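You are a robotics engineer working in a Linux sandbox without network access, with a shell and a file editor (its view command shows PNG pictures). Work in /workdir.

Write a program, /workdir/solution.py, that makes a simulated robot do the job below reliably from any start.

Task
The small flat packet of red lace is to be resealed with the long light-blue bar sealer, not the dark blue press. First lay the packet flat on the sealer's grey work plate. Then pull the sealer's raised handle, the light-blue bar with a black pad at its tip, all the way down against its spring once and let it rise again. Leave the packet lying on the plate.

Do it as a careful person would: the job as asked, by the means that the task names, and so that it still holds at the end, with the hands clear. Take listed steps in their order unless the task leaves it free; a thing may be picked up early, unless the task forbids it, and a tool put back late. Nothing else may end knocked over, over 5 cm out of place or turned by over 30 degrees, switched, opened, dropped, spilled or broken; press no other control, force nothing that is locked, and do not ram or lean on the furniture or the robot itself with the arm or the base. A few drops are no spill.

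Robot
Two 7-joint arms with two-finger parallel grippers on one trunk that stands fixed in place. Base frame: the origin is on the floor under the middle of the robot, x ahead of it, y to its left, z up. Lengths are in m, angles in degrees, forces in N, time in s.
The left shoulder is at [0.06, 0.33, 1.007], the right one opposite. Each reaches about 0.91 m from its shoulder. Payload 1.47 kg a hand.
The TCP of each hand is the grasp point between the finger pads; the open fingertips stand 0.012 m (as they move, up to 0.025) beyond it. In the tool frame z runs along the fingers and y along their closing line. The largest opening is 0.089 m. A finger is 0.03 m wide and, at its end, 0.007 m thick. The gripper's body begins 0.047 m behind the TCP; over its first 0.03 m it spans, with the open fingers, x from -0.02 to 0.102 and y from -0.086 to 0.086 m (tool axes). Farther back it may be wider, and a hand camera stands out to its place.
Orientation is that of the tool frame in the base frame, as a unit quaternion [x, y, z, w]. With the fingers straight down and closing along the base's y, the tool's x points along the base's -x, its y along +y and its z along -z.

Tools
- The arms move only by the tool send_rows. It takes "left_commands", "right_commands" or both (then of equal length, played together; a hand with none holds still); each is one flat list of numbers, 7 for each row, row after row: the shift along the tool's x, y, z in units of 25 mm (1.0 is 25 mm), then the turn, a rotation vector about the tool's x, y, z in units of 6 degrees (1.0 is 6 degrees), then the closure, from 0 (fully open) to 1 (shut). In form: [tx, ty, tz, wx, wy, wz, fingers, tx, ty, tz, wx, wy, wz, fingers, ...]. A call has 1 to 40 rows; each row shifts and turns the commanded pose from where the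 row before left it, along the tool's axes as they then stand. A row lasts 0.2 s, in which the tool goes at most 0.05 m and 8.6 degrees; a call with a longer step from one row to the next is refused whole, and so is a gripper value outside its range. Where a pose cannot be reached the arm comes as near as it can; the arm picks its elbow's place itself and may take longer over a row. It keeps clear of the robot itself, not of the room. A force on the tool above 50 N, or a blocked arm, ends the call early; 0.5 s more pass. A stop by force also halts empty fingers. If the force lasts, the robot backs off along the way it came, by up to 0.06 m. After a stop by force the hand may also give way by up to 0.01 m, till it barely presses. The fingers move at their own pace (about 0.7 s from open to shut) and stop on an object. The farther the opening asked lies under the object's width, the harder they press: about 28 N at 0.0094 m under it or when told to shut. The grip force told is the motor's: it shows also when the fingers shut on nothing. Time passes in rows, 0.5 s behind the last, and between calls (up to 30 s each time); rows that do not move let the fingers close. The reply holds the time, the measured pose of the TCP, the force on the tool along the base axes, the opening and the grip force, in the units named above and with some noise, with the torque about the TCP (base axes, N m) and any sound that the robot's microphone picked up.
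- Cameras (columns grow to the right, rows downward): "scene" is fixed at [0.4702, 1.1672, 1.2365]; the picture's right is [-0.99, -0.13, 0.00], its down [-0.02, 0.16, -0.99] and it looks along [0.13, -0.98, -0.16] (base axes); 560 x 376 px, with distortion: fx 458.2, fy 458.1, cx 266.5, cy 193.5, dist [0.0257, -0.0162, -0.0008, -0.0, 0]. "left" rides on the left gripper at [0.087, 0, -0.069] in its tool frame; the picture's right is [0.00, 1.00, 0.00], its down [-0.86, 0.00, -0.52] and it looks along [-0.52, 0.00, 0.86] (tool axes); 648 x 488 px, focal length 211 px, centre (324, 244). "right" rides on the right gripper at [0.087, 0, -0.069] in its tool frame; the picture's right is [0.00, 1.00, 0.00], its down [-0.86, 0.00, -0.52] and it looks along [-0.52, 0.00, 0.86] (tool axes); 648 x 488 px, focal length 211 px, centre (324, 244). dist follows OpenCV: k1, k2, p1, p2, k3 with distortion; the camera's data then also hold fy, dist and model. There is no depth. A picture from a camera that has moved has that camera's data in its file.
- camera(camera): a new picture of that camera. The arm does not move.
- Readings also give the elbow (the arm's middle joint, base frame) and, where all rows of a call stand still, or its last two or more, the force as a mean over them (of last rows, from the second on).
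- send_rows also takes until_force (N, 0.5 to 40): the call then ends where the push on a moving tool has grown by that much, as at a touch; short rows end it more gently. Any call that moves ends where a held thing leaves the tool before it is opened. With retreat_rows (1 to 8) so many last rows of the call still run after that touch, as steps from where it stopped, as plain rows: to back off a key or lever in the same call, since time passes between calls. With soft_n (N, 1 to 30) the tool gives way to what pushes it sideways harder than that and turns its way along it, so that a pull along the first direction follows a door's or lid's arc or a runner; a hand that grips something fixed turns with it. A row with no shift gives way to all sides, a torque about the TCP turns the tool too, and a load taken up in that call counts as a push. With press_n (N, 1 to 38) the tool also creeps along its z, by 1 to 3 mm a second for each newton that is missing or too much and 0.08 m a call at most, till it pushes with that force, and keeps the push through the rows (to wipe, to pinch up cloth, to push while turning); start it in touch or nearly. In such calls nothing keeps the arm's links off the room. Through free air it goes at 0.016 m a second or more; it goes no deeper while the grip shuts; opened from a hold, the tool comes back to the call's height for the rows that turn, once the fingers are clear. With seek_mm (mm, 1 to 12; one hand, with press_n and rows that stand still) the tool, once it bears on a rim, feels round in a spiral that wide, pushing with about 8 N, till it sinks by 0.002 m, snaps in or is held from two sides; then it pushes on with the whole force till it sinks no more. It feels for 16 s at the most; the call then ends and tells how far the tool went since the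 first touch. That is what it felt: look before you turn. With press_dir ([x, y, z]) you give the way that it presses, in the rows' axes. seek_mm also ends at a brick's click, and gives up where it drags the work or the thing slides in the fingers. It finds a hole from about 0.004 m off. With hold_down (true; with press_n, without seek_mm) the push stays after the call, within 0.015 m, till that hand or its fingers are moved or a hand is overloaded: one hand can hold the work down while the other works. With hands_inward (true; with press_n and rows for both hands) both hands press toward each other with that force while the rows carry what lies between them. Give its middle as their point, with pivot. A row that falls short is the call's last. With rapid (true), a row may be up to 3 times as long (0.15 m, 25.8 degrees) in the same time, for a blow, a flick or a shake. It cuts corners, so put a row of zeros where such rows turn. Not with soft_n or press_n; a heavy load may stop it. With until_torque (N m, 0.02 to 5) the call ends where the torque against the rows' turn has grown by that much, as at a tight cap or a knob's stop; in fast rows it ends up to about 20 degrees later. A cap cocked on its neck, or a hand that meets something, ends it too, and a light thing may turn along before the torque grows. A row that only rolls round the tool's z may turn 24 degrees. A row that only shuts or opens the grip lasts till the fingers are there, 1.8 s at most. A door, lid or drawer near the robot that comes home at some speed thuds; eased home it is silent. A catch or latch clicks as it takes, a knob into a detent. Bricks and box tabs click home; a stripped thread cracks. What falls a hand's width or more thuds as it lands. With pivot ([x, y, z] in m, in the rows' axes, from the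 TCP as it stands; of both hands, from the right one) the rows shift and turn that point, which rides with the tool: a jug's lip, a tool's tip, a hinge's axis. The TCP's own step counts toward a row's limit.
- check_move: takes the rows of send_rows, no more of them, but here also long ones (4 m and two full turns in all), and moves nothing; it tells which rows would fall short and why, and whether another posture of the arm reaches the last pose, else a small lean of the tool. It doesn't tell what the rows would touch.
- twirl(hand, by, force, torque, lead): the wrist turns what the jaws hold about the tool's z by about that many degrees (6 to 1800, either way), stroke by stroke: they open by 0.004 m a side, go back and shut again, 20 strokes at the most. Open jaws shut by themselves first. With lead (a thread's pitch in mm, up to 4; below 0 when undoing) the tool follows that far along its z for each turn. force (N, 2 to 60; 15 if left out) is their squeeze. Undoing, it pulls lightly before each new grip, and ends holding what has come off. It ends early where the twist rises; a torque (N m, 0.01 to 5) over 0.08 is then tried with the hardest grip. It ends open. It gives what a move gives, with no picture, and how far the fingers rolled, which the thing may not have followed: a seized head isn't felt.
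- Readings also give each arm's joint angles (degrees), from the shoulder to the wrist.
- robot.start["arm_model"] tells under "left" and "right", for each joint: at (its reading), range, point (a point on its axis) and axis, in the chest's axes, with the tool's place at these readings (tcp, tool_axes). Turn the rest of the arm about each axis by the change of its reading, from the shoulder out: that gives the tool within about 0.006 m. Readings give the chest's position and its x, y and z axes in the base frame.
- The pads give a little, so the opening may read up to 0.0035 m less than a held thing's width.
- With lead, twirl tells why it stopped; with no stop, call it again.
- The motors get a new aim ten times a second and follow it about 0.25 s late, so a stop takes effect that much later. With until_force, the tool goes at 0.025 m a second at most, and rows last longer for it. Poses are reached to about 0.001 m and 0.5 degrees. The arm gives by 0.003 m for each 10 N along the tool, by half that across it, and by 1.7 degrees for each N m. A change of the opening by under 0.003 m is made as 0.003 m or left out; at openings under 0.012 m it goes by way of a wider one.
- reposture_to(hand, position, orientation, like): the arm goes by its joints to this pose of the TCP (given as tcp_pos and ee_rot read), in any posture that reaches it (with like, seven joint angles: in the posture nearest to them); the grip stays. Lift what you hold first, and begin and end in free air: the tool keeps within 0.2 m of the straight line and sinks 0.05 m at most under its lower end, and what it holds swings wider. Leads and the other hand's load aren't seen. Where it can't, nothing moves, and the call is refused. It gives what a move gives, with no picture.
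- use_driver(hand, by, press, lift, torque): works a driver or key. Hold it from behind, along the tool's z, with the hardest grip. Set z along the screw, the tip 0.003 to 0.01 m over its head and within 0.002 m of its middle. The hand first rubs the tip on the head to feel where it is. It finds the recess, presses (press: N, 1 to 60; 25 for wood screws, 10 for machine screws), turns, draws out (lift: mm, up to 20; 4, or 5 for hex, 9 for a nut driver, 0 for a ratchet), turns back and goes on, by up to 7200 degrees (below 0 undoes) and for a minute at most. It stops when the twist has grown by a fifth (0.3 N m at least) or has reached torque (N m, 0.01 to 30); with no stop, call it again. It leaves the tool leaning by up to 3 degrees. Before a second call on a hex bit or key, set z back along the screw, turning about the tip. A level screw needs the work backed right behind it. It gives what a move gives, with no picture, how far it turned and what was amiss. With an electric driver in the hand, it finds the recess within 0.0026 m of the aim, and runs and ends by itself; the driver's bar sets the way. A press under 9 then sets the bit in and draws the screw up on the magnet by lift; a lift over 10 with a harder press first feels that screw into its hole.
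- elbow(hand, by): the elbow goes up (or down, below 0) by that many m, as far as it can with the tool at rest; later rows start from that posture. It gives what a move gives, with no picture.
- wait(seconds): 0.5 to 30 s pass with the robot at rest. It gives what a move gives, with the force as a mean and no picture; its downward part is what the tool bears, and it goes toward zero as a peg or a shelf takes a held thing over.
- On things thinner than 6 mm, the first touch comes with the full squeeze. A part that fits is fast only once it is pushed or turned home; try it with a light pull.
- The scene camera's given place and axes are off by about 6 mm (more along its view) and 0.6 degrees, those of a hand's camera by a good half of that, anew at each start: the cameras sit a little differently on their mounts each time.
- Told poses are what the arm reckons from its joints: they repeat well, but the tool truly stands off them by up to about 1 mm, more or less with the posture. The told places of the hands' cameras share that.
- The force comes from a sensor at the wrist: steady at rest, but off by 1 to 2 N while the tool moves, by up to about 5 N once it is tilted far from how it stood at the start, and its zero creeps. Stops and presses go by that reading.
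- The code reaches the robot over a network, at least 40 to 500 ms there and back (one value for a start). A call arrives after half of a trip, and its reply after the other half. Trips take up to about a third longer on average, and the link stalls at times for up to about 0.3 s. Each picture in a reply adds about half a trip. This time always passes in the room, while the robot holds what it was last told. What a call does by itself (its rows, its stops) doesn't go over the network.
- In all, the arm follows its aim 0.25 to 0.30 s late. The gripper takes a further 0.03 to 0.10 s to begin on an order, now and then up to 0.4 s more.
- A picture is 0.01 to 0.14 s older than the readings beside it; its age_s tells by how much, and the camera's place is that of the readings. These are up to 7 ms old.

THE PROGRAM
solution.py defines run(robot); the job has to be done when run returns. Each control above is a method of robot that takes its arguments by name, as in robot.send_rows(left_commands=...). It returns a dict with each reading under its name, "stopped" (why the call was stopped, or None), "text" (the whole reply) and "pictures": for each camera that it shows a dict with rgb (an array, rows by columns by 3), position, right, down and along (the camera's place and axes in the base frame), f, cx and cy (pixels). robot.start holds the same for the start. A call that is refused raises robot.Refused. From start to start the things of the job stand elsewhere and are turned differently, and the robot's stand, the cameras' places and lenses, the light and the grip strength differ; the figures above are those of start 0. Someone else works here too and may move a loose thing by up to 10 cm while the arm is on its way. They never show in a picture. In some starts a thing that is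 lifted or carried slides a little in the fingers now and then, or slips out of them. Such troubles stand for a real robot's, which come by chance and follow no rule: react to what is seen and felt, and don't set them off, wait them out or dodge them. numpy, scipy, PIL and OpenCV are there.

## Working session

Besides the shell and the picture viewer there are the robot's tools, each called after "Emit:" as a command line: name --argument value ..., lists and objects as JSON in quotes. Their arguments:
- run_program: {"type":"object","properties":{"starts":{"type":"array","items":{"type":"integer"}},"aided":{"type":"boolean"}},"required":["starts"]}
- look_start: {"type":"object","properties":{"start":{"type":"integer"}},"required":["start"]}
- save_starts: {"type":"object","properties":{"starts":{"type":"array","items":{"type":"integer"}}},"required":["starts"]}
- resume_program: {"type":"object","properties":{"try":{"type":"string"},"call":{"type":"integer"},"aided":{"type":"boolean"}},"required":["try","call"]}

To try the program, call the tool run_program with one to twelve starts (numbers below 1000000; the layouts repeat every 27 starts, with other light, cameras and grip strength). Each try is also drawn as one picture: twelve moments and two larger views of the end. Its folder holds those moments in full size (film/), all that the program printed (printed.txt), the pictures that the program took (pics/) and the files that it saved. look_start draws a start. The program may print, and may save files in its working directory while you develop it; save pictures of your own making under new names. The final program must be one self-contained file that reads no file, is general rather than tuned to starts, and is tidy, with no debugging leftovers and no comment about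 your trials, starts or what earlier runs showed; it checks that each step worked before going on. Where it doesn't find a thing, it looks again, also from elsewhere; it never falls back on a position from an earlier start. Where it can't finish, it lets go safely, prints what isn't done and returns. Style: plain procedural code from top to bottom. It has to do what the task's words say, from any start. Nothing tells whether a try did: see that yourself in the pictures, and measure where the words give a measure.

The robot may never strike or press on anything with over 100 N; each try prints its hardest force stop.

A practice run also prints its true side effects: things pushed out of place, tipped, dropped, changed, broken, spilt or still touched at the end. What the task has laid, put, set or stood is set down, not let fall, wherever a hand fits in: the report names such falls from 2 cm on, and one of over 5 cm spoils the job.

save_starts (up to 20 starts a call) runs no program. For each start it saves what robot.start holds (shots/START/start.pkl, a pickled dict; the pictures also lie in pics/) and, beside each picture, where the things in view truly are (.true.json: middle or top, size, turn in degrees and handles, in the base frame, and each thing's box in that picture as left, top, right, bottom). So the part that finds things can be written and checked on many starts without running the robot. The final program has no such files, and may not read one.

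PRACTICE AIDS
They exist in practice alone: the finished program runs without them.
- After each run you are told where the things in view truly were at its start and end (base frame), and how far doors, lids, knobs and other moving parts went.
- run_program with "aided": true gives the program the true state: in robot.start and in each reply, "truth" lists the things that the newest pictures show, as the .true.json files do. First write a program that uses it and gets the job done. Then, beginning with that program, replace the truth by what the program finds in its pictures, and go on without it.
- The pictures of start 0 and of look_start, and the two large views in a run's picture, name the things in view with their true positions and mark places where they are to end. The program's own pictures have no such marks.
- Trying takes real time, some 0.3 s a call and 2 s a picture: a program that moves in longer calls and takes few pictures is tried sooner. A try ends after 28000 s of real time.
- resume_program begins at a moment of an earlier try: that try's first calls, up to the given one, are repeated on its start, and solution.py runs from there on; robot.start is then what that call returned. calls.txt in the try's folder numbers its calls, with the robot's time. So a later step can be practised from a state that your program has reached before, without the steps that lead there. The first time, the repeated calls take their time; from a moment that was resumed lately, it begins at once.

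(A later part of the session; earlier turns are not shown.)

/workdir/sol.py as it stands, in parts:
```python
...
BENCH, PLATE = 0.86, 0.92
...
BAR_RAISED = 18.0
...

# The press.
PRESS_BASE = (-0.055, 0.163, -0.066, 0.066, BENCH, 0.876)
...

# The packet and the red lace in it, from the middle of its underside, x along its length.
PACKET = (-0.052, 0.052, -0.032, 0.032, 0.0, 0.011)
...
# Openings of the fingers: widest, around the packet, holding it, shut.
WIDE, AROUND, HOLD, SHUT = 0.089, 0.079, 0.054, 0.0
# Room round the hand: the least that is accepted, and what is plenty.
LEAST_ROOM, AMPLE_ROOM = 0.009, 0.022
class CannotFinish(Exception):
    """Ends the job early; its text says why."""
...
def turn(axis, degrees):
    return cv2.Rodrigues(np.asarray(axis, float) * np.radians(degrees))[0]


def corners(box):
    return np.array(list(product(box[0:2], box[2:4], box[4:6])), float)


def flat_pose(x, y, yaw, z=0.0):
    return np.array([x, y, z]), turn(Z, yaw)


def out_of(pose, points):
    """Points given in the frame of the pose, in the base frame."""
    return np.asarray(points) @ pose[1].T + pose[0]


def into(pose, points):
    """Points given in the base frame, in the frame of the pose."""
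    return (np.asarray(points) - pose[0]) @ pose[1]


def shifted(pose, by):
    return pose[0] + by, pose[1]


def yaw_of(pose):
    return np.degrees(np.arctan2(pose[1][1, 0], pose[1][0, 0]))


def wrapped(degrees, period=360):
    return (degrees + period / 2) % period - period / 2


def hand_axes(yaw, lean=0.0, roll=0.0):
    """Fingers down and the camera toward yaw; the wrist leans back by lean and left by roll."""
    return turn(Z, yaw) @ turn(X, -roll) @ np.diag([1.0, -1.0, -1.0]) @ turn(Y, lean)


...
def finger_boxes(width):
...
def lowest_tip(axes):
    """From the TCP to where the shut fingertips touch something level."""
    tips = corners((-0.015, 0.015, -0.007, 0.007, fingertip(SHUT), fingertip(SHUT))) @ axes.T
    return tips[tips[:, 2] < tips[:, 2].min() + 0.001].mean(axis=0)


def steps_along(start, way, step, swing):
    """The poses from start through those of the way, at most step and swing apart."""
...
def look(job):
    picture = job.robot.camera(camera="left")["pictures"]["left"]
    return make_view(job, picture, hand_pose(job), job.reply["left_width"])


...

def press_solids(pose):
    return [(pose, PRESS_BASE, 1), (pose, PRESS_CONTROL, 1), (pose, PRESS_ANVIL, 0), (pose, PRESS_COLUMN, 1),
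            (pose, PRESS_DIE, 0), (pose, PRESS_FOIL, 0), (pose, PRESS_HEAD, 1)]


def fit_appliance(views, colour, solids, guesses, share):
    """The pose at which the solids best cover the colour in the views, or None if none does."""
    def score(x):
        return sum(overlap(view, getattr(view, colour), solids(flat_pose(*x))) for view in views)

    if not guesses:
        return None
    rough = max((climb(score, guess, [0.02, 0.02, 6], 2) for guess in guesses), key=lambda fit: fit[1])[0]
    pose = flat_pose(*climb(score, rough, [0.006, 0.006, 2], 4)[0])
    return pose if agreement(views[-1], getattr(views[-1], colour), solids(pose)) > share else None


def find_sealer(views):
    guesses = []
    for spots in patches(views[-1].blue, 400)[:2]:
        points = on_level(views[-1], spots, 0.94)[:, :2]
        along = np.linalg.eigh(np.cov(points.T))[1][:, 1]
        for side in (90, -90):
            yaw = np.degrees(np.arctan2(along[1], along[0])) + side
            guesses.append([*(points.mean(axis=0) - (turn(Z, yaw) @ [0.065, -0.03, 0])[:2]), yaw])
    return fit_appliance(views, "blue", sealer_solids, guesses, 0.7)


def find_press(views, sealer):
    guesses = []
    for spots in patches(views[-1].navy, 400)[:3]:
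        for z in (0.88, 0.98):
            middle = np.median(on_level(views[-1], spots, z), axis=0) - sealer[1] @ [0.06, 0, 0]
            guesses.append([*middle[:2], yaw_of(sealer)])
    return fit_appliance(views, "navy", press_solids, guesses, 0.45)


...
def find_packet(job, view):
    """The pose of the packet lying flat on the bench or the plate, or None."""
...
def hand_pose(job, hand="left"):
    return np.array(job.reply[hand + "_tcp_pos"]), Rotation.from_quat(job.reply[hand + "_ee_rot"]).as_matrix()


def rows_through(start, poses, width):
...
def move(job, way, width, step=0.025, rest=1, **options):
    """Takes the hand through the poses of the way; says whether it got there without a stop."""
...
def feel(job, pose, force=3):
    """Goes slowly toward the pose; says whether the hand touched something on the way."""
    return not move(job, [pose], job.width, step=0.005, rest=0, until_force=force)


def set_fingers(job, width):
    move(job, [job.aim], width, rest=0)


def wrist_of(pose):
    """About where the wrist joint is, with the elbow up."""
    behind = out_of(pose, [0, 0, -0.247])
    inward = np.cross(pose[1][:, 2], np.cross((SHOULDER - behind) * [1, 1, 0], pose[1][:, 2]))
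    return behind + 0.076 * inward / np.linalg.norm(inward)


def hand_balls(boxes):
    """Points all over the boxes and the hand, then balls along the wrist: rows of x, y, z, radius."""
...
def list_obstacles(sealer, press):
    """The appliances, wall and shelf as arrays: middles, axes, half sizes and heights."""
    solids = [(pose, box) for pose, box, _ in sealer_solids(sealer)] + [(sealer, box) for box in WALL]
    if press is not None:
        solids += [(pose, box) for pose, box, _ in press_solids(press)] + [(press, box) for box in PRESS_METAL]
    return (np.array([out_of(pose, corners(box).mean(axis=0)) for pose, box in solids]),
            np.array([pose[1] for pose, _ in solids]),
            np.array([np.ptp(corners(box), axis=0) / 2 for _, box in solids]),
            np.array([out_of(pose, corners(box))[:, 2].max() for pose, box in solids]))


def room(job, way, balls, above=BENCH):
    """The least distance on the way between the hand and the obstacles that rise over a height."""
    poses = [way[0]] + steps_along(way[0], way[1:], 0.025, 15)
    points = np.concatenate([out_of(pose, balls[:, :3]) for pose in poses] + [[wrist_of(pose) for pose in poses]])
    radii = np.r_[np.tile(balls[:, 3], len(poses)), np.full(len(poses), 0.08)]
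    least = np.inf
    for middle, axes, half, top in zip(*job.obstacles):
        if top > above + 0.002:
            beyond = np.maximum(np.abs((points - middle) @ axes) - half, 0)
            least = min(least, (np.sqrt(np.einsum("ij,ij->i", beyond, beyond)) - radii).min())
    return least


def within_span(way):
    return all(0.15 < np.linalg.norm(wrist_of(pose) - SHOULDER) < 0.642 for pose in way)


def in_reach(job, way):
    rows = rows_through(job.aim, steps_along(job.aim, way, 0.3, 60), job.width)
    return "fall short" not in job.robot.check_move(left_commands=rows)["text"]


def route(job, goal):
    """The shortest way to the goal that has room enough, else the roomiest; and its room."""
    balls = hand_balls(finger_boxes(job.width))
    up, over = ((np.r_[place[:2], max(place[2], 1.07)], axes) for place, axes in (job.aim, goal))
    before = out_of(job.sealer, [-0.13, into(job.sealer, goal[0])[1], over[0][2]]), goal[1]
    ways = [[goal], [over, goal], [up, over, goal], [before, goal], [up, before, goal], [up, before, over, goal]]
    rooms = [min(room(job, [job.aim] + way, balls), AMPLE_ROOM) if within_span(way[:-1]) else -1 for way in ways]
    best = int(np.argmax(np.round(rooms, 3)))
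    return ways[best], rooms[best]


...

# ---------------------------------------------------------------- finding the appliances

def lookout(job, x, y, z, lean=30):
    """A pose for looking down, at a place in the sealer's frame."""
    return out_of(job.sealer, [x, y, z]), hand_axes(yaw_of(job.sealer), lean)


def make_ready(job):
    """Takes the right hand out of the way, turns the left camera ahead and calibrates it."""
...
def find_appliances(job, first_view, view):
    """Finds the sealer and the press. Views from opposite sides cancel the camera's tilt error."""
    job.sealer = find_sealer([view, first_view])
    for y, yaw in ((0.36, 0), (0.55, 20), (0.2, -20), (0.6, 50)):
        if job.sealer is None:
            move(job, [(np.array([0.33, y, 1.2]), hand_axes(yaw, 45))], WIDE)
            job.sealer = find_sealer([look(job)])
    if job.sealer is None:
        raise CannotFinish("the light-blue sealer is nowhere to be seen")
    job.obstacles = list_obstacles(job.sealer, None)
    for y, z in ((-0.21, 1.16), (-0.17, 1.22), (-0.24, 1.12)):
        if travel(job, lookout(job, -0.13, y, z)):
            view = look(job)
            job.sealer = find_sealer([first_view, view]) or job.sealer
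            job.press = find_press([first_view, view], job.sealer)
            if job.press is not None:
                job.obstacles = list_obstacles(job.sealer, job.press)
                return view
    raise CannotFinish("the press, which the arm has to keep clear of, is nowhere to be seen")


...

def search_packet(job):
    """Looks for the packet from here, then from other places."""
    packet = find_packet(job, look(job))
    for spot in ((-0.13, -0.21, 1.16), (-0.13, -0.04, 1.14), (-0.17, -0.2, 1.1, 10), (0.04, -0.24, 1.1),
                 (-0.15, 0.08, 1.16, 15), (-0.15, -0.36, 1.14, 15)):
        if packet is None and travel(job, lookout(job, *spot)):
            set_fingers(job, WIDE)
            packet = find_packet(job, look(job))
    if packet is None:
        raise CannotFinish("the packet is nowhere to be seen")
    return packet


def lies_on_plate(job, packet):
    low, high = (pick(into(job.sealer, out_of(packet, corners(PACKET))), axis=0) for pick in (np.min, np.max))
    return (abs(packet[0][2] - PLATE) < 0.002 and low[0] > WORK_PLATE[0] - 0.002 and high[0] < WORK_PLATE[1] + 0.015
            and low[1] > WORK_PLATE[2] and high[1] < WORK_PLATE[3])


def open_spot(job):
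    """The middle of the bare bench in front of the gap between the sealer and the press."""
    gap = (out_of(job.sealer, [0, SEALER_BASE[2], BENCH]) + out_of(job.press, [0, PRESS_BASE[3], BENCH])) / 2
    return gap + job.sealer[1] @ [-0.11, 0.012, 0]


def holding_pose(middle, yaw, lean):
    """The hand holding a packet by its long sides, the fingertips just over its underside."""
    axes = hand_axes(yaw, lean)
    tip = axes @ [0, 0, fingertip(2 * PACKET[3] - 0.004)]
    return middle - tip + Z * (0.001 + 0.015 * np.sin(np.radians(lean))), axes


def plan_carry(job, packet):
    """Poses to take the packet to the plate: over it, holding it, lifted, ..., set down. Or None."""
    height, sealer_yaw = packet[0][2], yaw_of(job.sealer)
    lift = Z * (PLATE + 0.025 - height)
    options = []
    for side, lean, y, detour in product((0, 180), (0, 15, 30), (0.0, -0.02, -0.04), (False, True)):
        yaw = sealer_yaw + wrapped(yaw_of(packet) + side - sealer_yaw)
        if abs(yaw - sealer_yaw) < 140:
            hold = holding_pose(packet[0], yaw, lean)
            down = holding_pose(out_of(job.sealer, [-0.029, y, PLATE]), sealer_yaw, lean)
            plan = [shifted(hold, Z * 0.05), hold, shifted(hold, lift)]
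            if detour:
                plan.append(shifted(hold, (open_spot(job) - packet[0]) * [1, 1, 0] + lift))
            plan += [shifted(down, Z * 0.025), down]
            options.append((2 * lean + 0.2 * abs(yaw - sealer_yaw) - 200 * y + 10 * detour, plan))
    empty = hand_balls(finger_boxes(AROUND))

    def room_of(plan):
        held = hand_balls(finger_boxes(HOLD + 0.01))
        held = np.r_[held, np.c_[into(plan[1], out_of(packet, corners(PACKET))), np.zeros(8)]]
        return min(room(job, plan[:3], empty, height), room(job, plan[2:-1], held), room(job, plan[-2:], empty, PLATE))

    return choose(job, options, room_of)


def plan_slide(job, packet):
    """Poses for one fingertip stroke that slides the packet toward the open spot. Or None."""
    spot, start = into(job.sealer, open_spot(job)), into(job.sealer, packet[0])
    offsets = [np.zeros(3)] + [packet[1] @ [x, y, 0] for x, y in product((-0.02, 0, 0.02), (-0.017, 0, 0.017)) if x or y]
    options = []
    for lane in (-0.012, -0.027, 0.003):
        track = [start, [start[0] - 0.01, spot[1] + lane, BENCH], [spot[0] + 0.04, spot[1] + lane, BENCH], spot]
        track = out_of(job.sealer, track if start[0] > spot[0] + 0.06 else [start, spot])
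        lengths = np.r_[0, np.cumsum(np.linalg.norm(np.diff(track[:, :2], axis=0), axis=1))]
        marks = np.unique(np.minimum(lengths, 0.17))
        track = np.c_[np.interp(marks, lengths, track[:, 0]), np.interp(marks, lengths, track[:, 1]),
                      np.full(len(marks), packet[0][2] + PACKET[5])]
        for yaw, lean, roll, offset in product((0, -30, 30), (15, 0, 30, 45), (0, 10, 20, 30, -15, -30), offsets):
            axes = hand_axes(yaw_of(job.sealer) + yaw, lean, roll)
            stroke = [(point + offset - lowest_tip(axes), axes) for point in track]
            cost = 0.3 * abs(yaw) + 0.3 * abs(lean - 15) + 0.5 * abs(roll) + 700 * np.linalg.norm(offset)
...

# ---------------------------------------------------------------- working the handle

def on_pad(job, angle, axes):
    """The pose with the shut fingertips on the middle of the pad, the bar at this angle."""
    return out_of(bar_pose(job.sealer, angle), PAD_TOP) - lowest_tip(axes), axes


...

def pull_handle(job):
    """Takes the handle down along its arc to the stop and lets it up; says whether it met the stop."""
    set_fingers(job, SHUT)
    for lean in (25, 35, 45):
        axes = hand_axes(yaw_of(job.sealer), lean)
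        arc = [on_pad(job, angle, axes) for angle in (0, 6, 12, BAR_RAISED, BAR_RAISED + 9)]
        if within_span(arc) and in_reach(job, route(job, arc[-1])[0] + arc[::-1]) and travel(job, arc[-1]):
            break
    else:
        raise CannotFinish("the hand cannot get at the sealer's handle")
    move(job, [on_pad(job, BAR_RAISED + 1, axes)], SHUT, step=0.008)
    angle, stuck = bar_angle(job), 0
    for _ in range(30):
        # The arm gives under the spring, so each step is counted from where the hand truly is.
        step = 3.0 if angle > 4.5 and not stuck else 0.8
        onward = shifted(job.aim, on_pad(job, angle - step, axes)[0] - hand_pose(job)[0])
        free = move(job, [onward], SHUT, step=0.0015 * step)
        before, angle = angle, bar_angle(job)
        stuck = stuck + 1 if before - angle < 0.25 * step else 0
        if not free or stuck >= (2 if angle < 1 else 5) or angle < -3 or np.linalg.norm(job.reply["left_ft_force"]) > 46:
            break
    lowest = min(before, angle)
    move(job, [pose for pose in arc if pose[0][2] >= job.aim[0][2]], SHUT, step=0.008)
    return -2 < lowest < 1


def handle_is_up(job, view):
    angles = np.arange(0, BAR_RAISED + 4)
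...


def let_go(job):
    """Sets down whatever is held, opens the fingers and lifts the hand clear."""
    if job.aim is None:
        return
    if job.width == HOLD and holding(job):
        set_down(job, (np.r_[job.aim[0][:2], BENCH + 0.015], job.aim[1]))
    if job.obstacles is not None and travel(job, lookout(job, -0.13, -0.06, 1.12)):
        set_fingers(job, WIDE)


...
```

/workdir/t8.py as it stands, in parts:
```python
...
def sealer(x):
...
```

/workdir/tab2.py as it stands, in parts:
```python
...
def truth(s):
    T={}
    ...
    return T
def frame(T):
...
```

View /workdir/view/a.png

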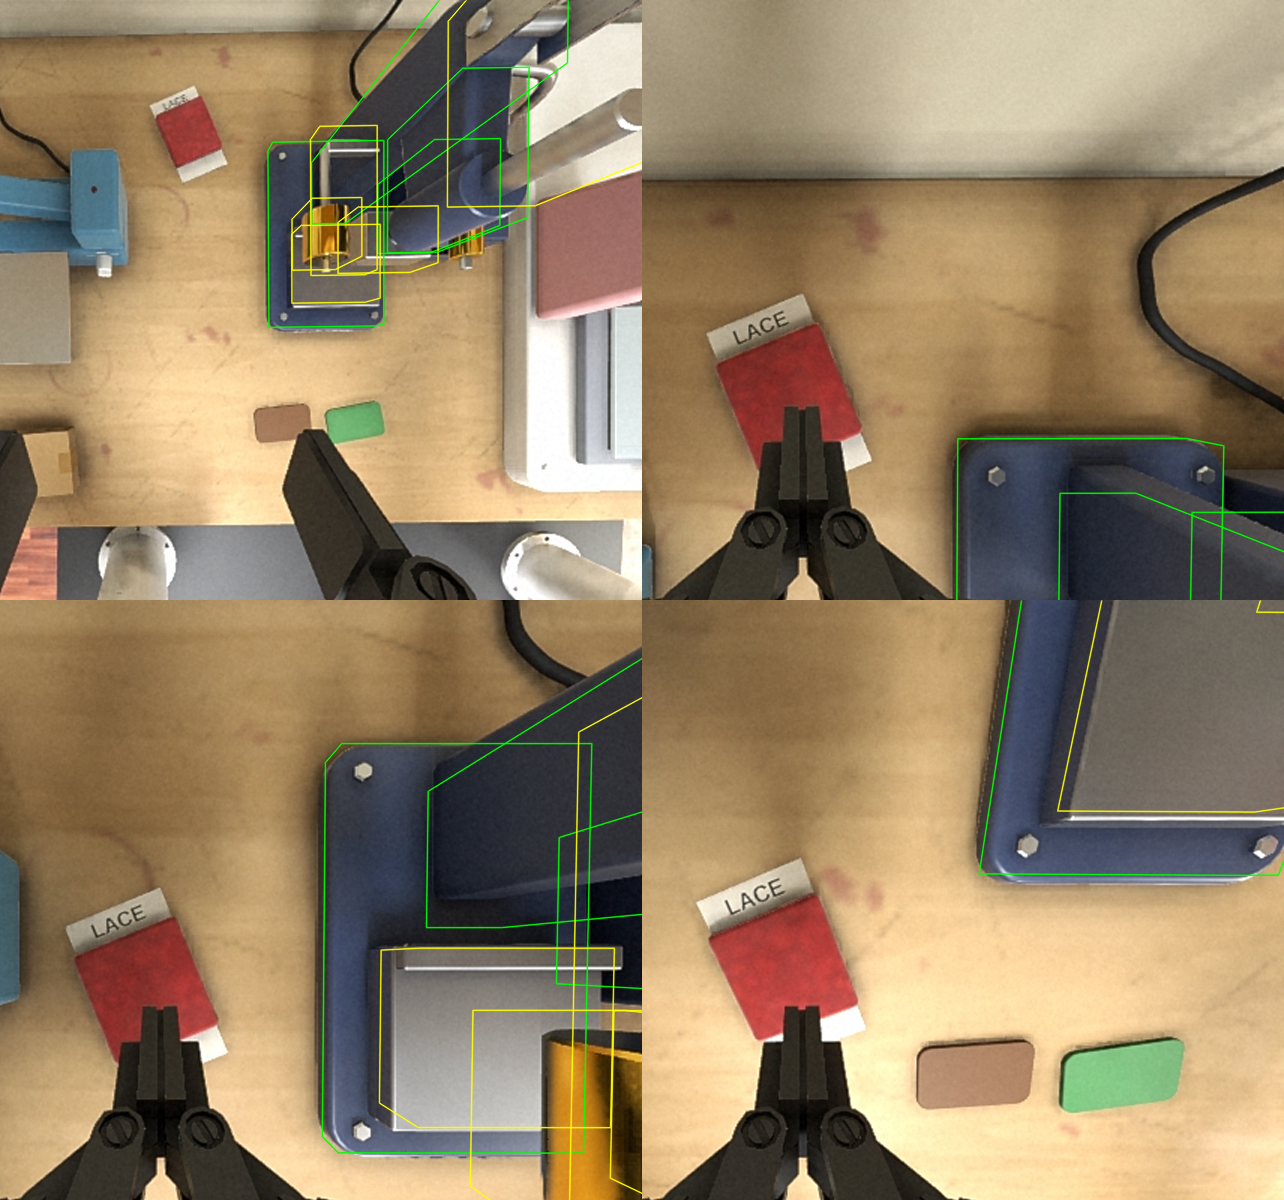

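```bash
cd /workdir && python3 - <<'EOF'
s=open('sol.py').read()
def sub(a,b):
    global s
    assert s.count(a)==1,(s.count(a),a)
    s=s.replace(a,b)
def between(a,b,new):
    global s
    i=s.index(a);j=s.index(b,i) if b else len(s)
    s=s[:i]+new+s[j:]
sub('solids, guesses, share):','solids, guesses):');sub('> share else','> 0.7 else')
sub('guesses, 0.7)','guesses)');sub('guesses, 0.45)','guesses)')
between('# The press.','# The packet and','''# The press: its base and what stands on it, from the anvil and the foil up to the lever.
PRESS_BASE = (-0.055, 0.163, -0.066, 0.066, BENCH, 0.876)
PRESS_PARTS = [(0.035, 0.12, -0.135, -0.07, BENCH, 0.94), (-0.028, 0.054, -0.044, 0.044, 0.876, 0.901),
               (0.07, 0.15, -0.02, 0.02, 0.876, 1.08), (-0.014, 0.034, -0.034, 0.034, 0.955, 0.985),
               (-0.012, 0.035, 0.04, 0.078, 0.961, 0.999), (-0.02, 0.1, 0.02, 0.068, 0.972, 0.988),
               (-0.01, 0.08, -0.02, 0.02, 1.0, 1.062)]
PRESS_LEVER = [(-0.002, 0.11, -0.027, 0.027, 1.06, 1.15), (-0.015, 0.08, -0.016, 0.016, 1.15, 1.35)]

''')
between('def press_solids','def fit_appliance','''def press_solids(pose):
    return [(pose, PRESS_BASE, 1)] + [(pose, box, 0) for box in PRESS_PARTS]


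''')
sub('PRESS_METAL]','PRESS_LEVER]')
sub('0.089, 0.079, 0.054, 0.0','0.089, 0.079, 0.053, 0.0')
sub('def shifted(pose, by):\n    return pose[0] + by, pose[1]\n','''def shifted(pose, by):
    return pose[0] + by, pose[1]


def at_height(pose, z):
    return np.r_[pose[0][:2], z], pose[1]


def degrees_between(one, other):
    return np.degrees(np.linalg.norm(cv2.Rodrigues(one[1].T @ other[1])[0]))
''')
between('def room(','def within_span','''def room(job, way, balls, above=BENCH):
    """Pose by pose along the way, how far the hand is from the obstacles that rise over a height."""
    poses = [way[0]] + steps_along(way[0], way[1:], 0.02, 12)
    points = np.array([np.r_[out_of(pose, balls[:, :3]), [wrist_of(pose)]] for pose in poses])
    radii = np.r_[balls[:, 3], 0.08]
    least = np.full(len(poses), AMPLE_ROOM)
    for middle, axes, half, top in zip(*job.obstacles):
        if top > above + 0.002:
            beyond = np.maximum(np.abs((points - middle) @ axes) - half, 0)
            least = np.minimum(least, (np.sqrt(np.einsum("...i,...i", beyond, beyond)) - radii).min(axis=1))
    return least


''')
between('def route(','# ---------------------------------------------------------------- finding','''def route(job, goal, width):
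    """The roomiest of the usual ways to the goal and its least room, or None if all are too tight."""
    def exits(pose):
        front = out_of(job.sealer, [-0.13, *into(job.sealer, pose[0])[1:]]), pose[1]
        high = max(pose[0][2], 1.07)
        return [[], [at_height(pose, high)], [at_height(front, high)], [front, at_height(front, high)]]

    balls = hand_balls(finger_boxes(width))
    best, least = None, np.inf
    for leave, enter in sorted(product(exits(job.aim), exits(goal)), key=lambda pair: len(pair[0] + pair[1])):
        way = leave + enter[::-1] + [goal]
        rooms = room(job, [job.aim] + way, balls)
        tightness = np.sum((AMPLE_ROOM - rooms) ** 2)
        if tightness < 0.8 * least and within_span(way[:-1]) and rooms.min() > min(LEAST_ROOM / 2, rooms[0] - 0.001):
            best, least = (way, rooms.min()), tightness
        if least == 0:
            break
    return best


def travel(job, goal):
    """Takes the empty hand to the goal through free air; says whether it is there."""
    found = route(job, goal, job.width)
    if found is None or not move(job, found[0], job.width, step=0.025 if found[1] >= AMPLE_ROOM else 0.012):
        return False
    job.aim = hand_pose(job)
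    return np.linalg.norm(job.aim[0] - goal[0]) < 0.006


def choose(job, options, room_of, width):
    """The best plan among (cost, plan) that has room and is in reach; a plan is a list of poses."""
    options = [(cost + 0.2 * degrees_between(job.aim, plan[0]), plan) for cost, plan in options]
    rated = []
    for cost, plan in sorted(options, key=lambda option: option[0]):
        if within_span(plan) and (clear := room_of(plan)) >= LEAST_ROOM:
            rated.append((cost + 6000 * (AMPLE_ROOM - clear), plan))
        if sum(rating <= cost for rating, _ in rated) >= 8:
            break
    for _, plan in sorted(rated, key=lambda option: option[0])[:20]:
        found = route(job, plan[0], width)
        if found and in_reach(job, found[0] + plan[1:]):
            return plan
    return None


''')
between('def search_packet','def lies_on_plate','''def search_packet(job):
    """Looks for the packet from above: first near where the hand is, then from other places."""
    spots = [(-0.13, -0.21, 1.16), (-0.13, -0.05, 1.12)]
    spots.sort(key=lambda spot: abs(spot[1] - into(job.sealer, job.aim[0])[1]))
    for spot in spots + [(-0.17, -0.2, 1.1, 10), (0.04, -0.24, 1.1), (-0.15, 0.08, 1.16, 15), (-0.15, -0.34, 1.14, 15)]:
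        if travel(job, lookout(job, *spot)):
            set_fingers(job, WIDE)
            packet = find_packet(job, look(job))
            if packet is not None:
                return packet
    raise CannotFinish("the packet is nowhere to be seen")


''')
between('def plan_carry','# ---------------------------------------------------------------- working','''def plan_carry(job, packet):
    """Poses to take the packet to the plate: over it, holding it, on the way, set down. Or None."""
    height, sealer_yaw = packet[0][2], yaw_of(job.sealer)
    options = []
    for side, lean, y in product((0, 180), (0, 15, 30), (0.0, -0.02, -0.04)):
        yaw = sealer_yaw + wrapped(yaw_of(packet) + side - sealer_yaw)
        if abs(yaw - sealer_yaw) > 105:
            continue
        hold = holding_pose(packet[0], yaw, lean)
        down = holding_pose(out_of(job.sealer, [-0.029, y, PLATE]), sealer_yaw, lean)
        over = shifted(down, Z * 0.018)
        cost = 2 * lean + 0.2 * abs(yaw - sealer_yaw) - 200 * y
        options.append((cost + 30, [shifted(hold, Z * 0.05), hold, at_height(hold, over[0][2]), over, down]))
        if height == BENCH:
            low = [shifted(hold, Z * 0.036), holding_pose(open_spot(job) + Z * 0.036, yaw, lean),
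                   at_height(holding_pose(open_spot(job), sealer_yaw, lean), over[0][2])]
            options.append((cost, [shifted(hold, Z * 0.05), hold, *low, over, down]))
    empty = hand_balls(finger_boxes(AROUND))

    def room_of(plan):
        held = np.c_[into(plan[1], out_of(packet, corners(PACKET))), np.zeros(8)]
        held = np.r_[held, hand_balls(finger_boxes(HOLD + 0.005))]
        return min(room(job, plan[:3], empty, height).min() - 0.003, room(job, plan[2:-1], held).min(),
                   room(job, plan[-2:], empty, PLATE).min())

    return choose(job, options, room_of, AROUND)


def plan_slide(job, packet):
    """Poses for one fingertip stroke that slides the packet toward the open spot. Or None."""
    spot, start = into(job.sealer, open_spot(job)), into(job.sealer, packet[0])
    if packet[0][2] != BENCH or np.linalg.norm(spot - start) < 0.015:
        return None
    tracks = [(0, [start, spot])]
    if start[0] > spot[0] + 0.06:
        tracks = []
        for cost, y in ((0, spot[1] - 0.012), (3, spot[1] - 0.027), (3, spot[1] + 0.003)):
            tracks.append((cost, [start, [start[0] - 0.01, y, BENCH], [spot[0] + 0.04, y, BENCH], spot]))
        if abs(start[1] - spot[1] + 0.012) > 0.01:
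            tracks.append((25, tracks[0][1][:2]))
    offsets = [packet[1] @ [x, y, 0] for x, y in product((0, -0.02, 0.02), (0, -0.016, 0.016))]
    options = []
    for track_cost, track in tracks:
        track = out_of(job.sealer, track)
        lengths = np.r_[0, np.cumsum(np.linalg.norm(np.diff(track, axis=0), axis=1))]
        marks = np.unique(np.minimum(lengths, 0.19))
        track = np.transpose([np.interp(marks, lengths, values) for values in track.T]) + Z * PACKET[5]
        for yaw, lean, roll in product((0, -30, 30), (15, 0, 30, 45), (0, 10, 20, 30, -15, -30)):
            axes = hand_axes(yaw_of(job.sealer) + yaw, lean, roll)
            cost = track_cost + 0.3 * abs(yaw) + 0.3 * abs(lean - 15) + 0.5 * abs(roll)
            for offset in offsets:
                stroke = [(point, axes) for point in track + offset - lowest_tip(axes)]
                options.append((cost + 900 * np.linalg.norm(offset), [shifted(stroke[0], Z * 0.045)] + stroke))
    balls = hand_balls(finger_boxes(SHUT))
    return choose(job, options, lambda plan: room(job, plan, balls, BENCH + 0.02).min(), SHUT)


def close_in(job, planner, plan):
    """Goes over the packet and plans anew from a close look, until the plan begins where the hand is."""
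    for _ in range(4):
        packet = find_packet(job, look(job)) if travel(job, plan[0]) else None
        plan = packet and planner(job, packet)
        if plan is None:
            return None
        if np.linalg.norm(job.aim[0] - plan[0][0]) < 0.03 and degrees_between(job.aim, plan[0]) < 20:
            return plan if travel(job, plan[0]) else None
    return None


def slide(job, plan):
    """Sets the shut fingertips on the packet and draws it along, slowly so that it follows."""
    if feel(job, shifted(plan[1], -Z * 0.008)) and job.aim[0][2] < plan[1][0][2] + 0.007:
        press = dict(press_n=6, press_dir=list(-plan[1][1][2]), hold_down=True)
        stroke, last = steps_along(plan[1], plan[2:], 0.0025, 8), plan[1]
        for first in range(0, len(stroke), 16):
            part = [last] * (2 if first else 8) + stroke[first:first + 16]
            job.reply = job.robot.send_rows(left_commands=rows_through(last, part, SHUT), **press)
            last = part[-1]
            if job.reply["stopped"] or np.hypot(*job.reply["left_ft_force"][:2]) > 9:
                break
    job.aim = hand_pose(job)
    move(job, [at_height(job.aim, plan[0][0][2] + 0.005)], SHUT, step=0.012)
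    job.aim = hand_pose(job)


def holding(job):
    return job.reply["left_width"] < 0.068 and job.reply["left_gripper_force"] > 2


def grip(job):
    """Closes the fingers gently and waits until they have settled; says whether they hold something."""
    set_fingers(job, HOLD)
    for _ in range(6):
        before, job.reply = job.reply, job.robot.wait(seconds=0.5)
        if (abs(job.reply["left_gripper_force"] - before["left_gripper_force"]) < 1.5
                and abs(job.reply["left_width"] - before["left_width"]) < 0.001):
            break
    return holding(job)


def set_down(job, lowest):
    """Lowers the hand until the packet rests, opens the fingers and lifts them clear."""
    if holding(job):
        feel(job, at_height(job.aim, lowest - 0.006))
    set_fingers(job, AROUND)
    move(job, [shifted(job.aim, Z * 0.05)], AROUND, step=0.012)


def carry(job, plan):
    """Takes the packet to the plate by the plan, unless the fingers meet something on the way down."""
    if feel(job, plan[1]):
        move(job, [plan[0]], AROUND, step=0.012)
    elif grip(job) and move(job, plan[2:-1], HOLD, step=0.015):
        set_down(job, plan[-1][0][2])
    else:
        set_down(job, plan[1][0][2])


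def lay_packet(job):
    """Goes on until a look from above shows the packet flat on the plate.

    A packet with no room round it is first slid into the open. A method that did not move the
    packet gives way to the other one.
    """
    methods = [(plan_carry, carry, AROUND), (plan_slide, slide, SHUT)]
    before, last = None, None
    for _ in range(14):
        packet = search_packet(job)
        if lies_on_plate(job, packet):
            return
        stalled = before is not None and np.linalg.norm(packet[0] - before[0]) < 0.012
        for planner, act, width in methods[::-1] if stalled and last is carry else methods:
            plan = planner(job, packet)
            if plan is not None:
                break
        else:
            raise CannotFinish("the hand cannot get at the packet")
        set_fingers(job, width)
        plan = close_in(job, planner, plan)
        if plan is not None:
            act(job, plan)
        before, last = packet, act
    raise CannotFinish("the packet would not come to lie on the plate")


''')
between('def pull_handle','    move(job, [on_pad(job, BAR_RAISED + 1','''def go_over_handle(job):
    """Takes the shut fingers over the pad, leaning so that the whole stroke is in reach."""
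    set_fingers(job, SHUT)
    for lean in (25, 35, 45):
        axes = hand_axes(yaw_of(job.sealer), lean)
        arc = [on_pad(job, angle, axes) for angle in (BAR_RAISED + 9, BAR_RAISED, 12, 6, 0)]
        found = within_span(arc) and route(job, arc[0], SHUT)
        if found and in_reach(job, found[0] + arc) and travel(job, arc[0]):
            return arc
    raise CannotFinish("the hand cannot get at the sealer's handle")


def pull_handle(job, arc):
    """Takes the handle down along its arc to the stop and lets it up; says whether it met the stop."""
    axes = arc[0][1]
''')
sub('[pose for pose in arc if pose[0][2] >= job.aim[0][2]]','[pose for pose in arc[::-1] if pose[0][2] >= job.aim[0][2]]')
between('def let_go',None,'''def withdraw(job):
    """Sets down whatever is held, lifts the hand clear and opens the fingers."""
    if job.width == HOLD:
        set_down(job, holding_pose(Z * BENCH, 0, 0)[0][2])
    if job.obstacles is not None and travel(job, lookout(job, -0.13, -0.05, 1.12)):
        set_fingers(job, WIDE)


def run(robot):
    job = SimpleNamespace(robot=robot, reply=robot.start, aim=None, width=WIDE, obstacles=None)
    left_to_do = "laying the packet on the plate, pulling the handle down and letting it rise"
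    try:
        find_appliances(job, *make_ready(job))
        for _ in range(2):
            lay_packet(job)
            arc = go_over_handle(job)
            packet = find_packet(job, look(job))
            if packet is not None and lies_on_plate(job, packet):
                break
        left_to_do = "pulling the handle down and letting it rise"
        if not pull_handle(job, arc):
            raise CannotFinish("the handle was not felt to reach its stop")
        withdraw(job)
        if not handle_is_up(job, look(job)):
            raise CannotFinish("the handle has not risen again")
        left_to_do = "leaving the packet on the plate"
        lay_packet(job)
        print("Done: the packet lies on the plate; the handle went down once and is up again.")
    except (CannotFinish, robot.Refused) as trouble:
        print(f"Not done: {left_to_do} ({trouble}).")
        try:
            withdraw(job)
        except robot.Refused as refusal:
            print(f"The hand could not be withdrawn ({refusal}).")
''')
sub('''                job.obstacles = list_obstacles(job.sealer, job.press)
                return view
''','''                job.obstacles = list_obstacles(job.sealer, job.press)
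                return
''')
sub('''def set_fingers(job, width):
    move(job, [job.aim], width, rest=0)
''','''def set_fingers(job, width):
    if width != job.width:
        move(job, [job.aim], width, rest=0)
''')
sub('''    found = route(job, goal, job.width)
    if found is None or''','''    found = route(job, goal, job.width)
    if found is None or''')
open('sol.py','w').write(s)
d=open('dbg.txt').read()
d=d.replace("'handle_is_up','carry')","'handle_is_up','grip')").replace("print('\\n'.join(L[-3:]))","print([l for l in L if 'one:' in l])")
open('dbg.txt','w').write(d)
EOF
cat > t13.py <<'EOF'
import sol,sys,time,numpy as np
from sol import *
from tab2 import truth,frame
sol.in_reach=lambda job,way:True
def show(job,r):
    if r is None: return None
    A=job.sealer[1].T@r[1][1]
    return 'yaw %.0f lean %.0f roll %.0f n%d'%(yaw_of((0,A)),np.degrees(np.arcsin(A[2,0])),np.degrees(np.arcsin(-A[2,1])),len(r))
def sim(job,pk,verbose=True):
    log=[]
    for i in range(5):
        job.aim=lookout(job,-0.13,-0.21,1.16);t=time.time()
        p=plan_carry(job,pk)
        if p: log.append('CARRY '+show(job,p)+' room %.3f'%room(job,p[:3],hand_balls(finger_boxes(AROUND))).min());return True,log
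        p=plan_slide(job,pk)
        if p is None: log.append('NONE at %s'%np.round(into(job.sealer,pk[0]),3));return False,log
        log.append('slide '+show(job,p)+' room %.3f %.0fs'%(room(job,p,hand_balls(finger_boxes(SHUT)),BENCH+.02).min(),time.time()-t))
        pk=shifted(pk,(p[-1][0]-p[1][0])*.97*np.array([1,1,0]))
        job.aim=shifted(p[-1],Z*.05)
        if route(job,lookout(job,-0.13,-0.21,1.16),SHUT) is None: log.append('NO WAY BACK');return False,log
    return False,log
def mk(s):
    T=truth(s);o,y=frame(T);job=SimpleNamespace(sealer=flat_pose(*o,np.degrees(y)),width=WIDE)
    job.press=(out_of(job.sealer,[0,-.417,0]),job.sealer[1]);job.obstacles=list_obstacles(job.sealer,job.press)
    k=T['lace pack'];return job,flat_pose(*k['centre'][:2],k['yaw']+90,BENCH)
if __name__=='__main__':
  for s in range(27):
    job,pk=mk(s);print(s,*sim(job,pk)[1],sep=' | ')
EOF
python3 t13.py
```

```text
0 | CARRY yaw 3 lean 0 roll -0 n7 room 0.022
1 | slide yaw 3 lean 15 roll -10 n5 room 0.022 3s | CARRY yaw 54 lean 0 roll -0 n7 room 0.022
2 | slide yaw 11 lean 28 roll -20 n5 room 0.021 1s | CARRY yaw -78 lean 0 roll -0 n7 room 0.022
3 | CARRY yaw -84 lean 15 roll -0 n7 room 0.014
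4 | CARRY yaw 14 lean 0 roll -0 n7 room 0.022
5 | slide yaw 0 lean 30 roll -0 n5 room 0.022 0s | CARRY yaw 72 lean 0 roll -0 n7 room 0.022
6 | CARRY yaw -31 lean 0 roll -0 n7 room 0.022
7 | CARRY yaw -34 lean 0 roll -0 n7 room 0.022
8 | CARRY yaw -9 lean 0 roll -0 n7 room 0.022
9 | CARRY yaw -77 lean 0 roll -0 n7 room 0.022
10 | slide yaw 19 lean 42 roll -20 n5 room 0.022 1s | CARRY yaw 20 lean 0 roll -0 n7 room 0.022
11 | CARRY yaw 4 lean 0 roll -0 n7 room 0.022
12 | slide yaw 6 lean 29 roll -10 n4 room 0.022 1s | slide yaw 3 lean 15 roll -10 n5 room 0.022 0s | CARRY yaw -65 lean 0 roll -0 n7 room 0.022
13 | slide yaw 0 lean 15 roll -0 n5 room 0.022 2s | CARRY yaw 70 lean 0 roll -0 n7 room 0.022
14 | NONE at [ 0.064 -0.308  0.86 ]
15 | CARRY yaw -5 lean 0 roll -0 n7 room 0.022
16 | CARRY yaw -71 lean 0 roll -0 n7 room 0.022
17 | slide yaw -0 lean 15 roll -0 n5 room 0.020 3s | CARRY yaw 16 lean 0 roll -0 n7 room 0.022
18 | CARRY yaw 76 lean 0 roll -0 n7 room 0.022
19 | CARRY yaw 72 lean 0 roll -0 n7 room 0.022
20 | slide yaw 0 lean 30 roll -0 n5 room 0.022 1s | CARRY yaw -43 lean 0 roll -0 n7 room 0.022
21 | slide yaw -0 lean 30 roll -0 n4 room 0.021 2s | slide yaw 3 lean 15 roll -10 n5 room 0.022 0s | CARRY yaw 23 lean 0 roll -0 n7 room 0.022
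22 | CARRY yaw 4 lean 0 roll -0 n7 room 0.022
23 | CARRY yaw -76 lean 0 roll -0 n7 room 0.022
24 | CARRY yaw -13 lean 0 roll -0 n7 room 0.022
25 | CARRY yaw 50 lean 0 roll -0 n7 room 0.022
26 | CARRY yaw 39 lean 0 roll -0 n7 room 0.022
```

```bash
cd /workdir && cat > t14.py <<'EOF'
from t13 import *
job,pk=mk(14);balls=hand_balls(finger_boxes(SHUT));R=[]
print(into(job.sealer,pk[0]))
for yaw,lean,roll,ox,oy in product(range(-90,91,15),(0,15,30,45,55),(-15,0,10,20,30,40),(-.02,0,.02),(0,.016,.022)):
    A=hand_axes(yaw_of(job.sealer)+yaw,lean,roll);p=(out_of(pk,[ox,oy,.011])-lowest_tip(A),A)
    if within_span([p]): R.append((room(job,[p,shifted(p,Z*.045)],balls,BENCH+.02).min(),room(job,[p],balls,BENCH+.02).min(),yaw,lean,roll,ox,oy,p))
R.sort(key=lambda r:-r[0])
def who(p):
    out=[]
    for i,(m,a,h,t) in enumerate(zip(*job.obstacles)):
        pts=np.r_[out_of(p,balls[:,:3]),[wrist_of(p)]];d=np.linalg.norm(np.maximum(np.abs((pts-m)@a)-h,0),axis=1)-np.r_[balls[:,3],.08]
        j=d.argmin()
        if d[j]<.018 and t>BENCH+.022: out.append((i,round(float(d[j]),3),np.round(balls[j,:3],3).tolist() if j<len(balls) else 'wrist'))
    return out
for r in R[:12]: print(np.round(r[:-1],3),who(r[-1]),who(shifted(r[-1],Z*.045)))
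print('---')
for r in [r for r in R if r[2] in(0,30,-30) and r[6]<.02 and r[4]<35 and r[3]<50][:8]: print(np.round(r[:-1],3),who(r[-1]),who(shifted(r[-1],Z*.045)))
EOF
python3 t14.py
```

```text
[ 0.06392658 -0.30776191  0.86      ]
[ 2.2e-02  2.2e-02 -6.0e+01  1.5e+01  2.0e+01  2.0e-02  1.6e-02] [] []
[ 2.2e-02  2.2e-02 -6.0e+01  1.5e+01  2.0e+01  2.0e-02  2.2e-02] [] []
[ 2.2e-02  2.2e-02 -6.0e+01  1.5e+01  3.0e+01  0.0e+00  1.6e-02] [] []
[ 2.2e-02  2.2e-02 -6.0e+01  1.5e+01  3.0e+01  2.0e-02  1.6e-02] [] []
[ 2.2e-02  2.2e-02 -6.0e+01  1.5e+01  4.0e+01  2.0e-02  0.0e+00] [] []
[ 2.2e-02  2.2e-02 -3.0e+01  5.5e+01  1.0e+01 -2.0e-02  2.2e-02] [] []
[ 2.2e-02  2.2e-02 -1.5e+01  4.5e+01  2.0e+01 -2.0e-02  2.2e-02] [] []
[ 2.2e-02  2.2e-02 -1.5e+01  5.5e+01  2.0e+01 -2.0e-02  2.2e-02] [] []
[ 2.2e-02  2.2e-02 -1.5e+01  5.5e+01  4.0e+01 -2.0e-02  0.0e+00] [] []
[2.2e-02 2.2e-02 0.0e+00 0.0e+00 2.0e+01 2.0e-02 1.6e-02] [] []
[ 0.022  0.022  0.     0.    20.     0.02   0.022] [] []
[2.2e-02 2.2e-02 0.0e+00 0.0e+00 3.0e+01 2.0e-02 0.0e+00] [] []
---
[2.2e-02 2.2e-02 0.0e+00 0.0e+00 2.0e+01 2.0e-02 1.6e-02] [] []
[2.2e-02 2.2e-02 0.0e+00 0.0e+00 3.0e+01 2.0e-02 0.0e+00] [] []
[2.2e-02 2.2e-02 0.0e+00 1.5e+01 2.0e+01 2.0e-02 1.6e-02] [] []
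[2.1e-02 2.2e-02 0.0e+00 1.5e+01 3.0e+01 2.0e-02 0.0e+00] [] []
[ 1.8e-02  1.8e-02 -3.0e+01  1.5e+01  2.0e+01  0.0e+00  1.6e-02] [(4, 0.018, [-0.038, -0.055, -0.103])] []
[ 1.6e-02  1.6e-02 -3.0e+01  1.5e+01  2.0e+01  2.0e-02  1.6e-02] [(4, 0.016, [-0.038, -0.055, -0.103])] []
[ 1.6e-02  1.7e-02 -3.0e+01  3.0e+01  1.0e+01  2.0e-02  1.6e-02] [(15, 0.017, [0.008, 0.057, -0.047])] [(15, 0.016, [0.008, 0.057, -0.047])]
[ 1.6e-02  1.6e-02 -3.0e+01  3.0e+01  2.0e+01 -2.0e-02  1.6e-02] [(4, 0.016, [-0.019, -0.055, -0.103]), (15, 0.018, [0.025, 0.057, -0.047])] []
```

```bash
cd /workdir && python3 - <<'EOF'
s=open('sol.py').read()
a=s.index("        tracks = []\n");b=s.index("    offsets = [packet[1]")
s=s[:a]+'''        lane = spot[1] - 0.012
        own_lane = start[1] + np.clip(lane - start[1], -0.008, 0.008)
        tracks = [(cost, [start, [start[0] - 0.01, y, BENCH], [spot[0] + 0.04, y, BENCH], spot])
                  for cost, y in ((0, lane), (3, lane - 0.015), (3, lane + 0.015), (20, own_lane))]
'''+s[b:]
open('sol.py','w').write(s)
EOF
cat > t15.py <<'EOF'
from t13 import *
import sys
job,pk=mk(14);print(sim(job,pk))
rng=np.random.default_rng(int(sys.argv[1]));n=0
while n<45:
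    s=int(rng.choice([0,12,14,21,22,5,1]));job,_=mk(s)
    u,v,y=rng.uniform(-.26,.21),rng.uniform(-.38,-.1),rng.uniform(-90,90)
    if rng.random()<.2: u,v=rng.uniform(-.26,-.12),rng.uniform(-.45,-.05)
    pk=(out_of(job.sealer,[u,v,BENCH]),job.sealer[1]@turn(Z,y))
    P=out_of(pk,list(product(np.linspace(-.052,.052,9),np.linspace(-.032,.032,7),[.005])))
    if min(np.linalg.norm(np.maximum(np.abs((P-m)@a)-h,0),axis=1).min() for m,a,h,t in zip(*job.obstacles))<.003: continue
    n+=1;ok,log=sim(job,pk)
    if not ok or len(log)>3 or any(float(l.split('room ')[1][:5])<.014 for l in log): print(s,np.round([u,v,y],3),*log,sep=' | ',flush=True)
EOF
export OMP_NUM_THREADS=1 OPENBLAS_NUM_THREADS=1; (timeout 550 python3 t15.py 1 > a1.log &  timeout 550 python3 t15.py 2 > a2.log; wait); cat a1.log a2.log
```

```text
(True, ['slide yaw 5 lean 14 roll -20 n5 room 0.020 8s', 'CARRY yaw 5 lean 0 roll -0 n7 room 0.022'])
12 | [ 0.201 -0.111 40.462] | NONE at [ 0.201 -0.111  0.86 ]
12 | [ 0.198 -0.205 34.852] | slide yaw -0 lean 30 roll -0 n4 room 0.011 5s | slide yaw -0 lean 15 roll -0 n5 room 0.021 1s | CARRY yaw 35 lean 0 roll -0 n7 room 0.022
(True, ['slide yaw 5 lean 14 roll -20 n5 room 0.020 9s', 'CARRY yaw 5 lean 0 roll -0 n7 room 0.022'])
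5 | [  0.193  -0.103 -45.798] | NONE at [ 0.193 -0.103  0.86 ]
```

```bash
cd /workdir && cat sol.py dbg.txt > solution.py && cat > S.py <<'EOF'
import sys,glob,re
for d in sorted(glob.glob('runs/%s_*'%sys.argv[1])):
    L=open(d+'/log.txt').read().split('\n');out=[]
    for l in L:
        l=l.strip()
        if l.startswith('find_sealer'): se=l.split('] ',1)[1][4:]
        if l.startswith('find_press'): out.append('S%s P%s'%(se,l.split('] ',1)[1][4:]))
        if l.startswith('find_packet'):
            m=re.search(r'err \[(.*)\] (.*)',l)
            if not m or max(abs(float(x)) for x in m[1].split(','))>5 or abs(float(m[2]))>3 or 'TRUE' in l: out.append('<'+l.split('] ',1)[1]+'>')
            else: out.append('.')
        if l.startswith('plan_') and 'None' not in l: out.append(l[5]+re.search(r"'(.*)'",l)[1].replace('yaw ','').replace(' lean ','/').replace(' roll ','/'))
        if 'False' in l or 'Not done' in l: out.append('!'+l)
        if 'heard' in l: out.append('SOUND@'+l.split()[1]+l[l.index('heard')+6:-2])
        if 'STOP' in l and 'as much as' not in l: out.append('STOP@'+l.split()[1]+l[l.index('STOP')+4:][:90])
    F=[float(re.search(r'F \[.*?, .*?, (.*?)\]',l)[1]) for l in L if ' bar ' in l]
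    print(d[5:],' '.join(out).replace(', ',','),'bar F',F[1:2],max(F,default=0))
EOF
```

```text
(no output)
```

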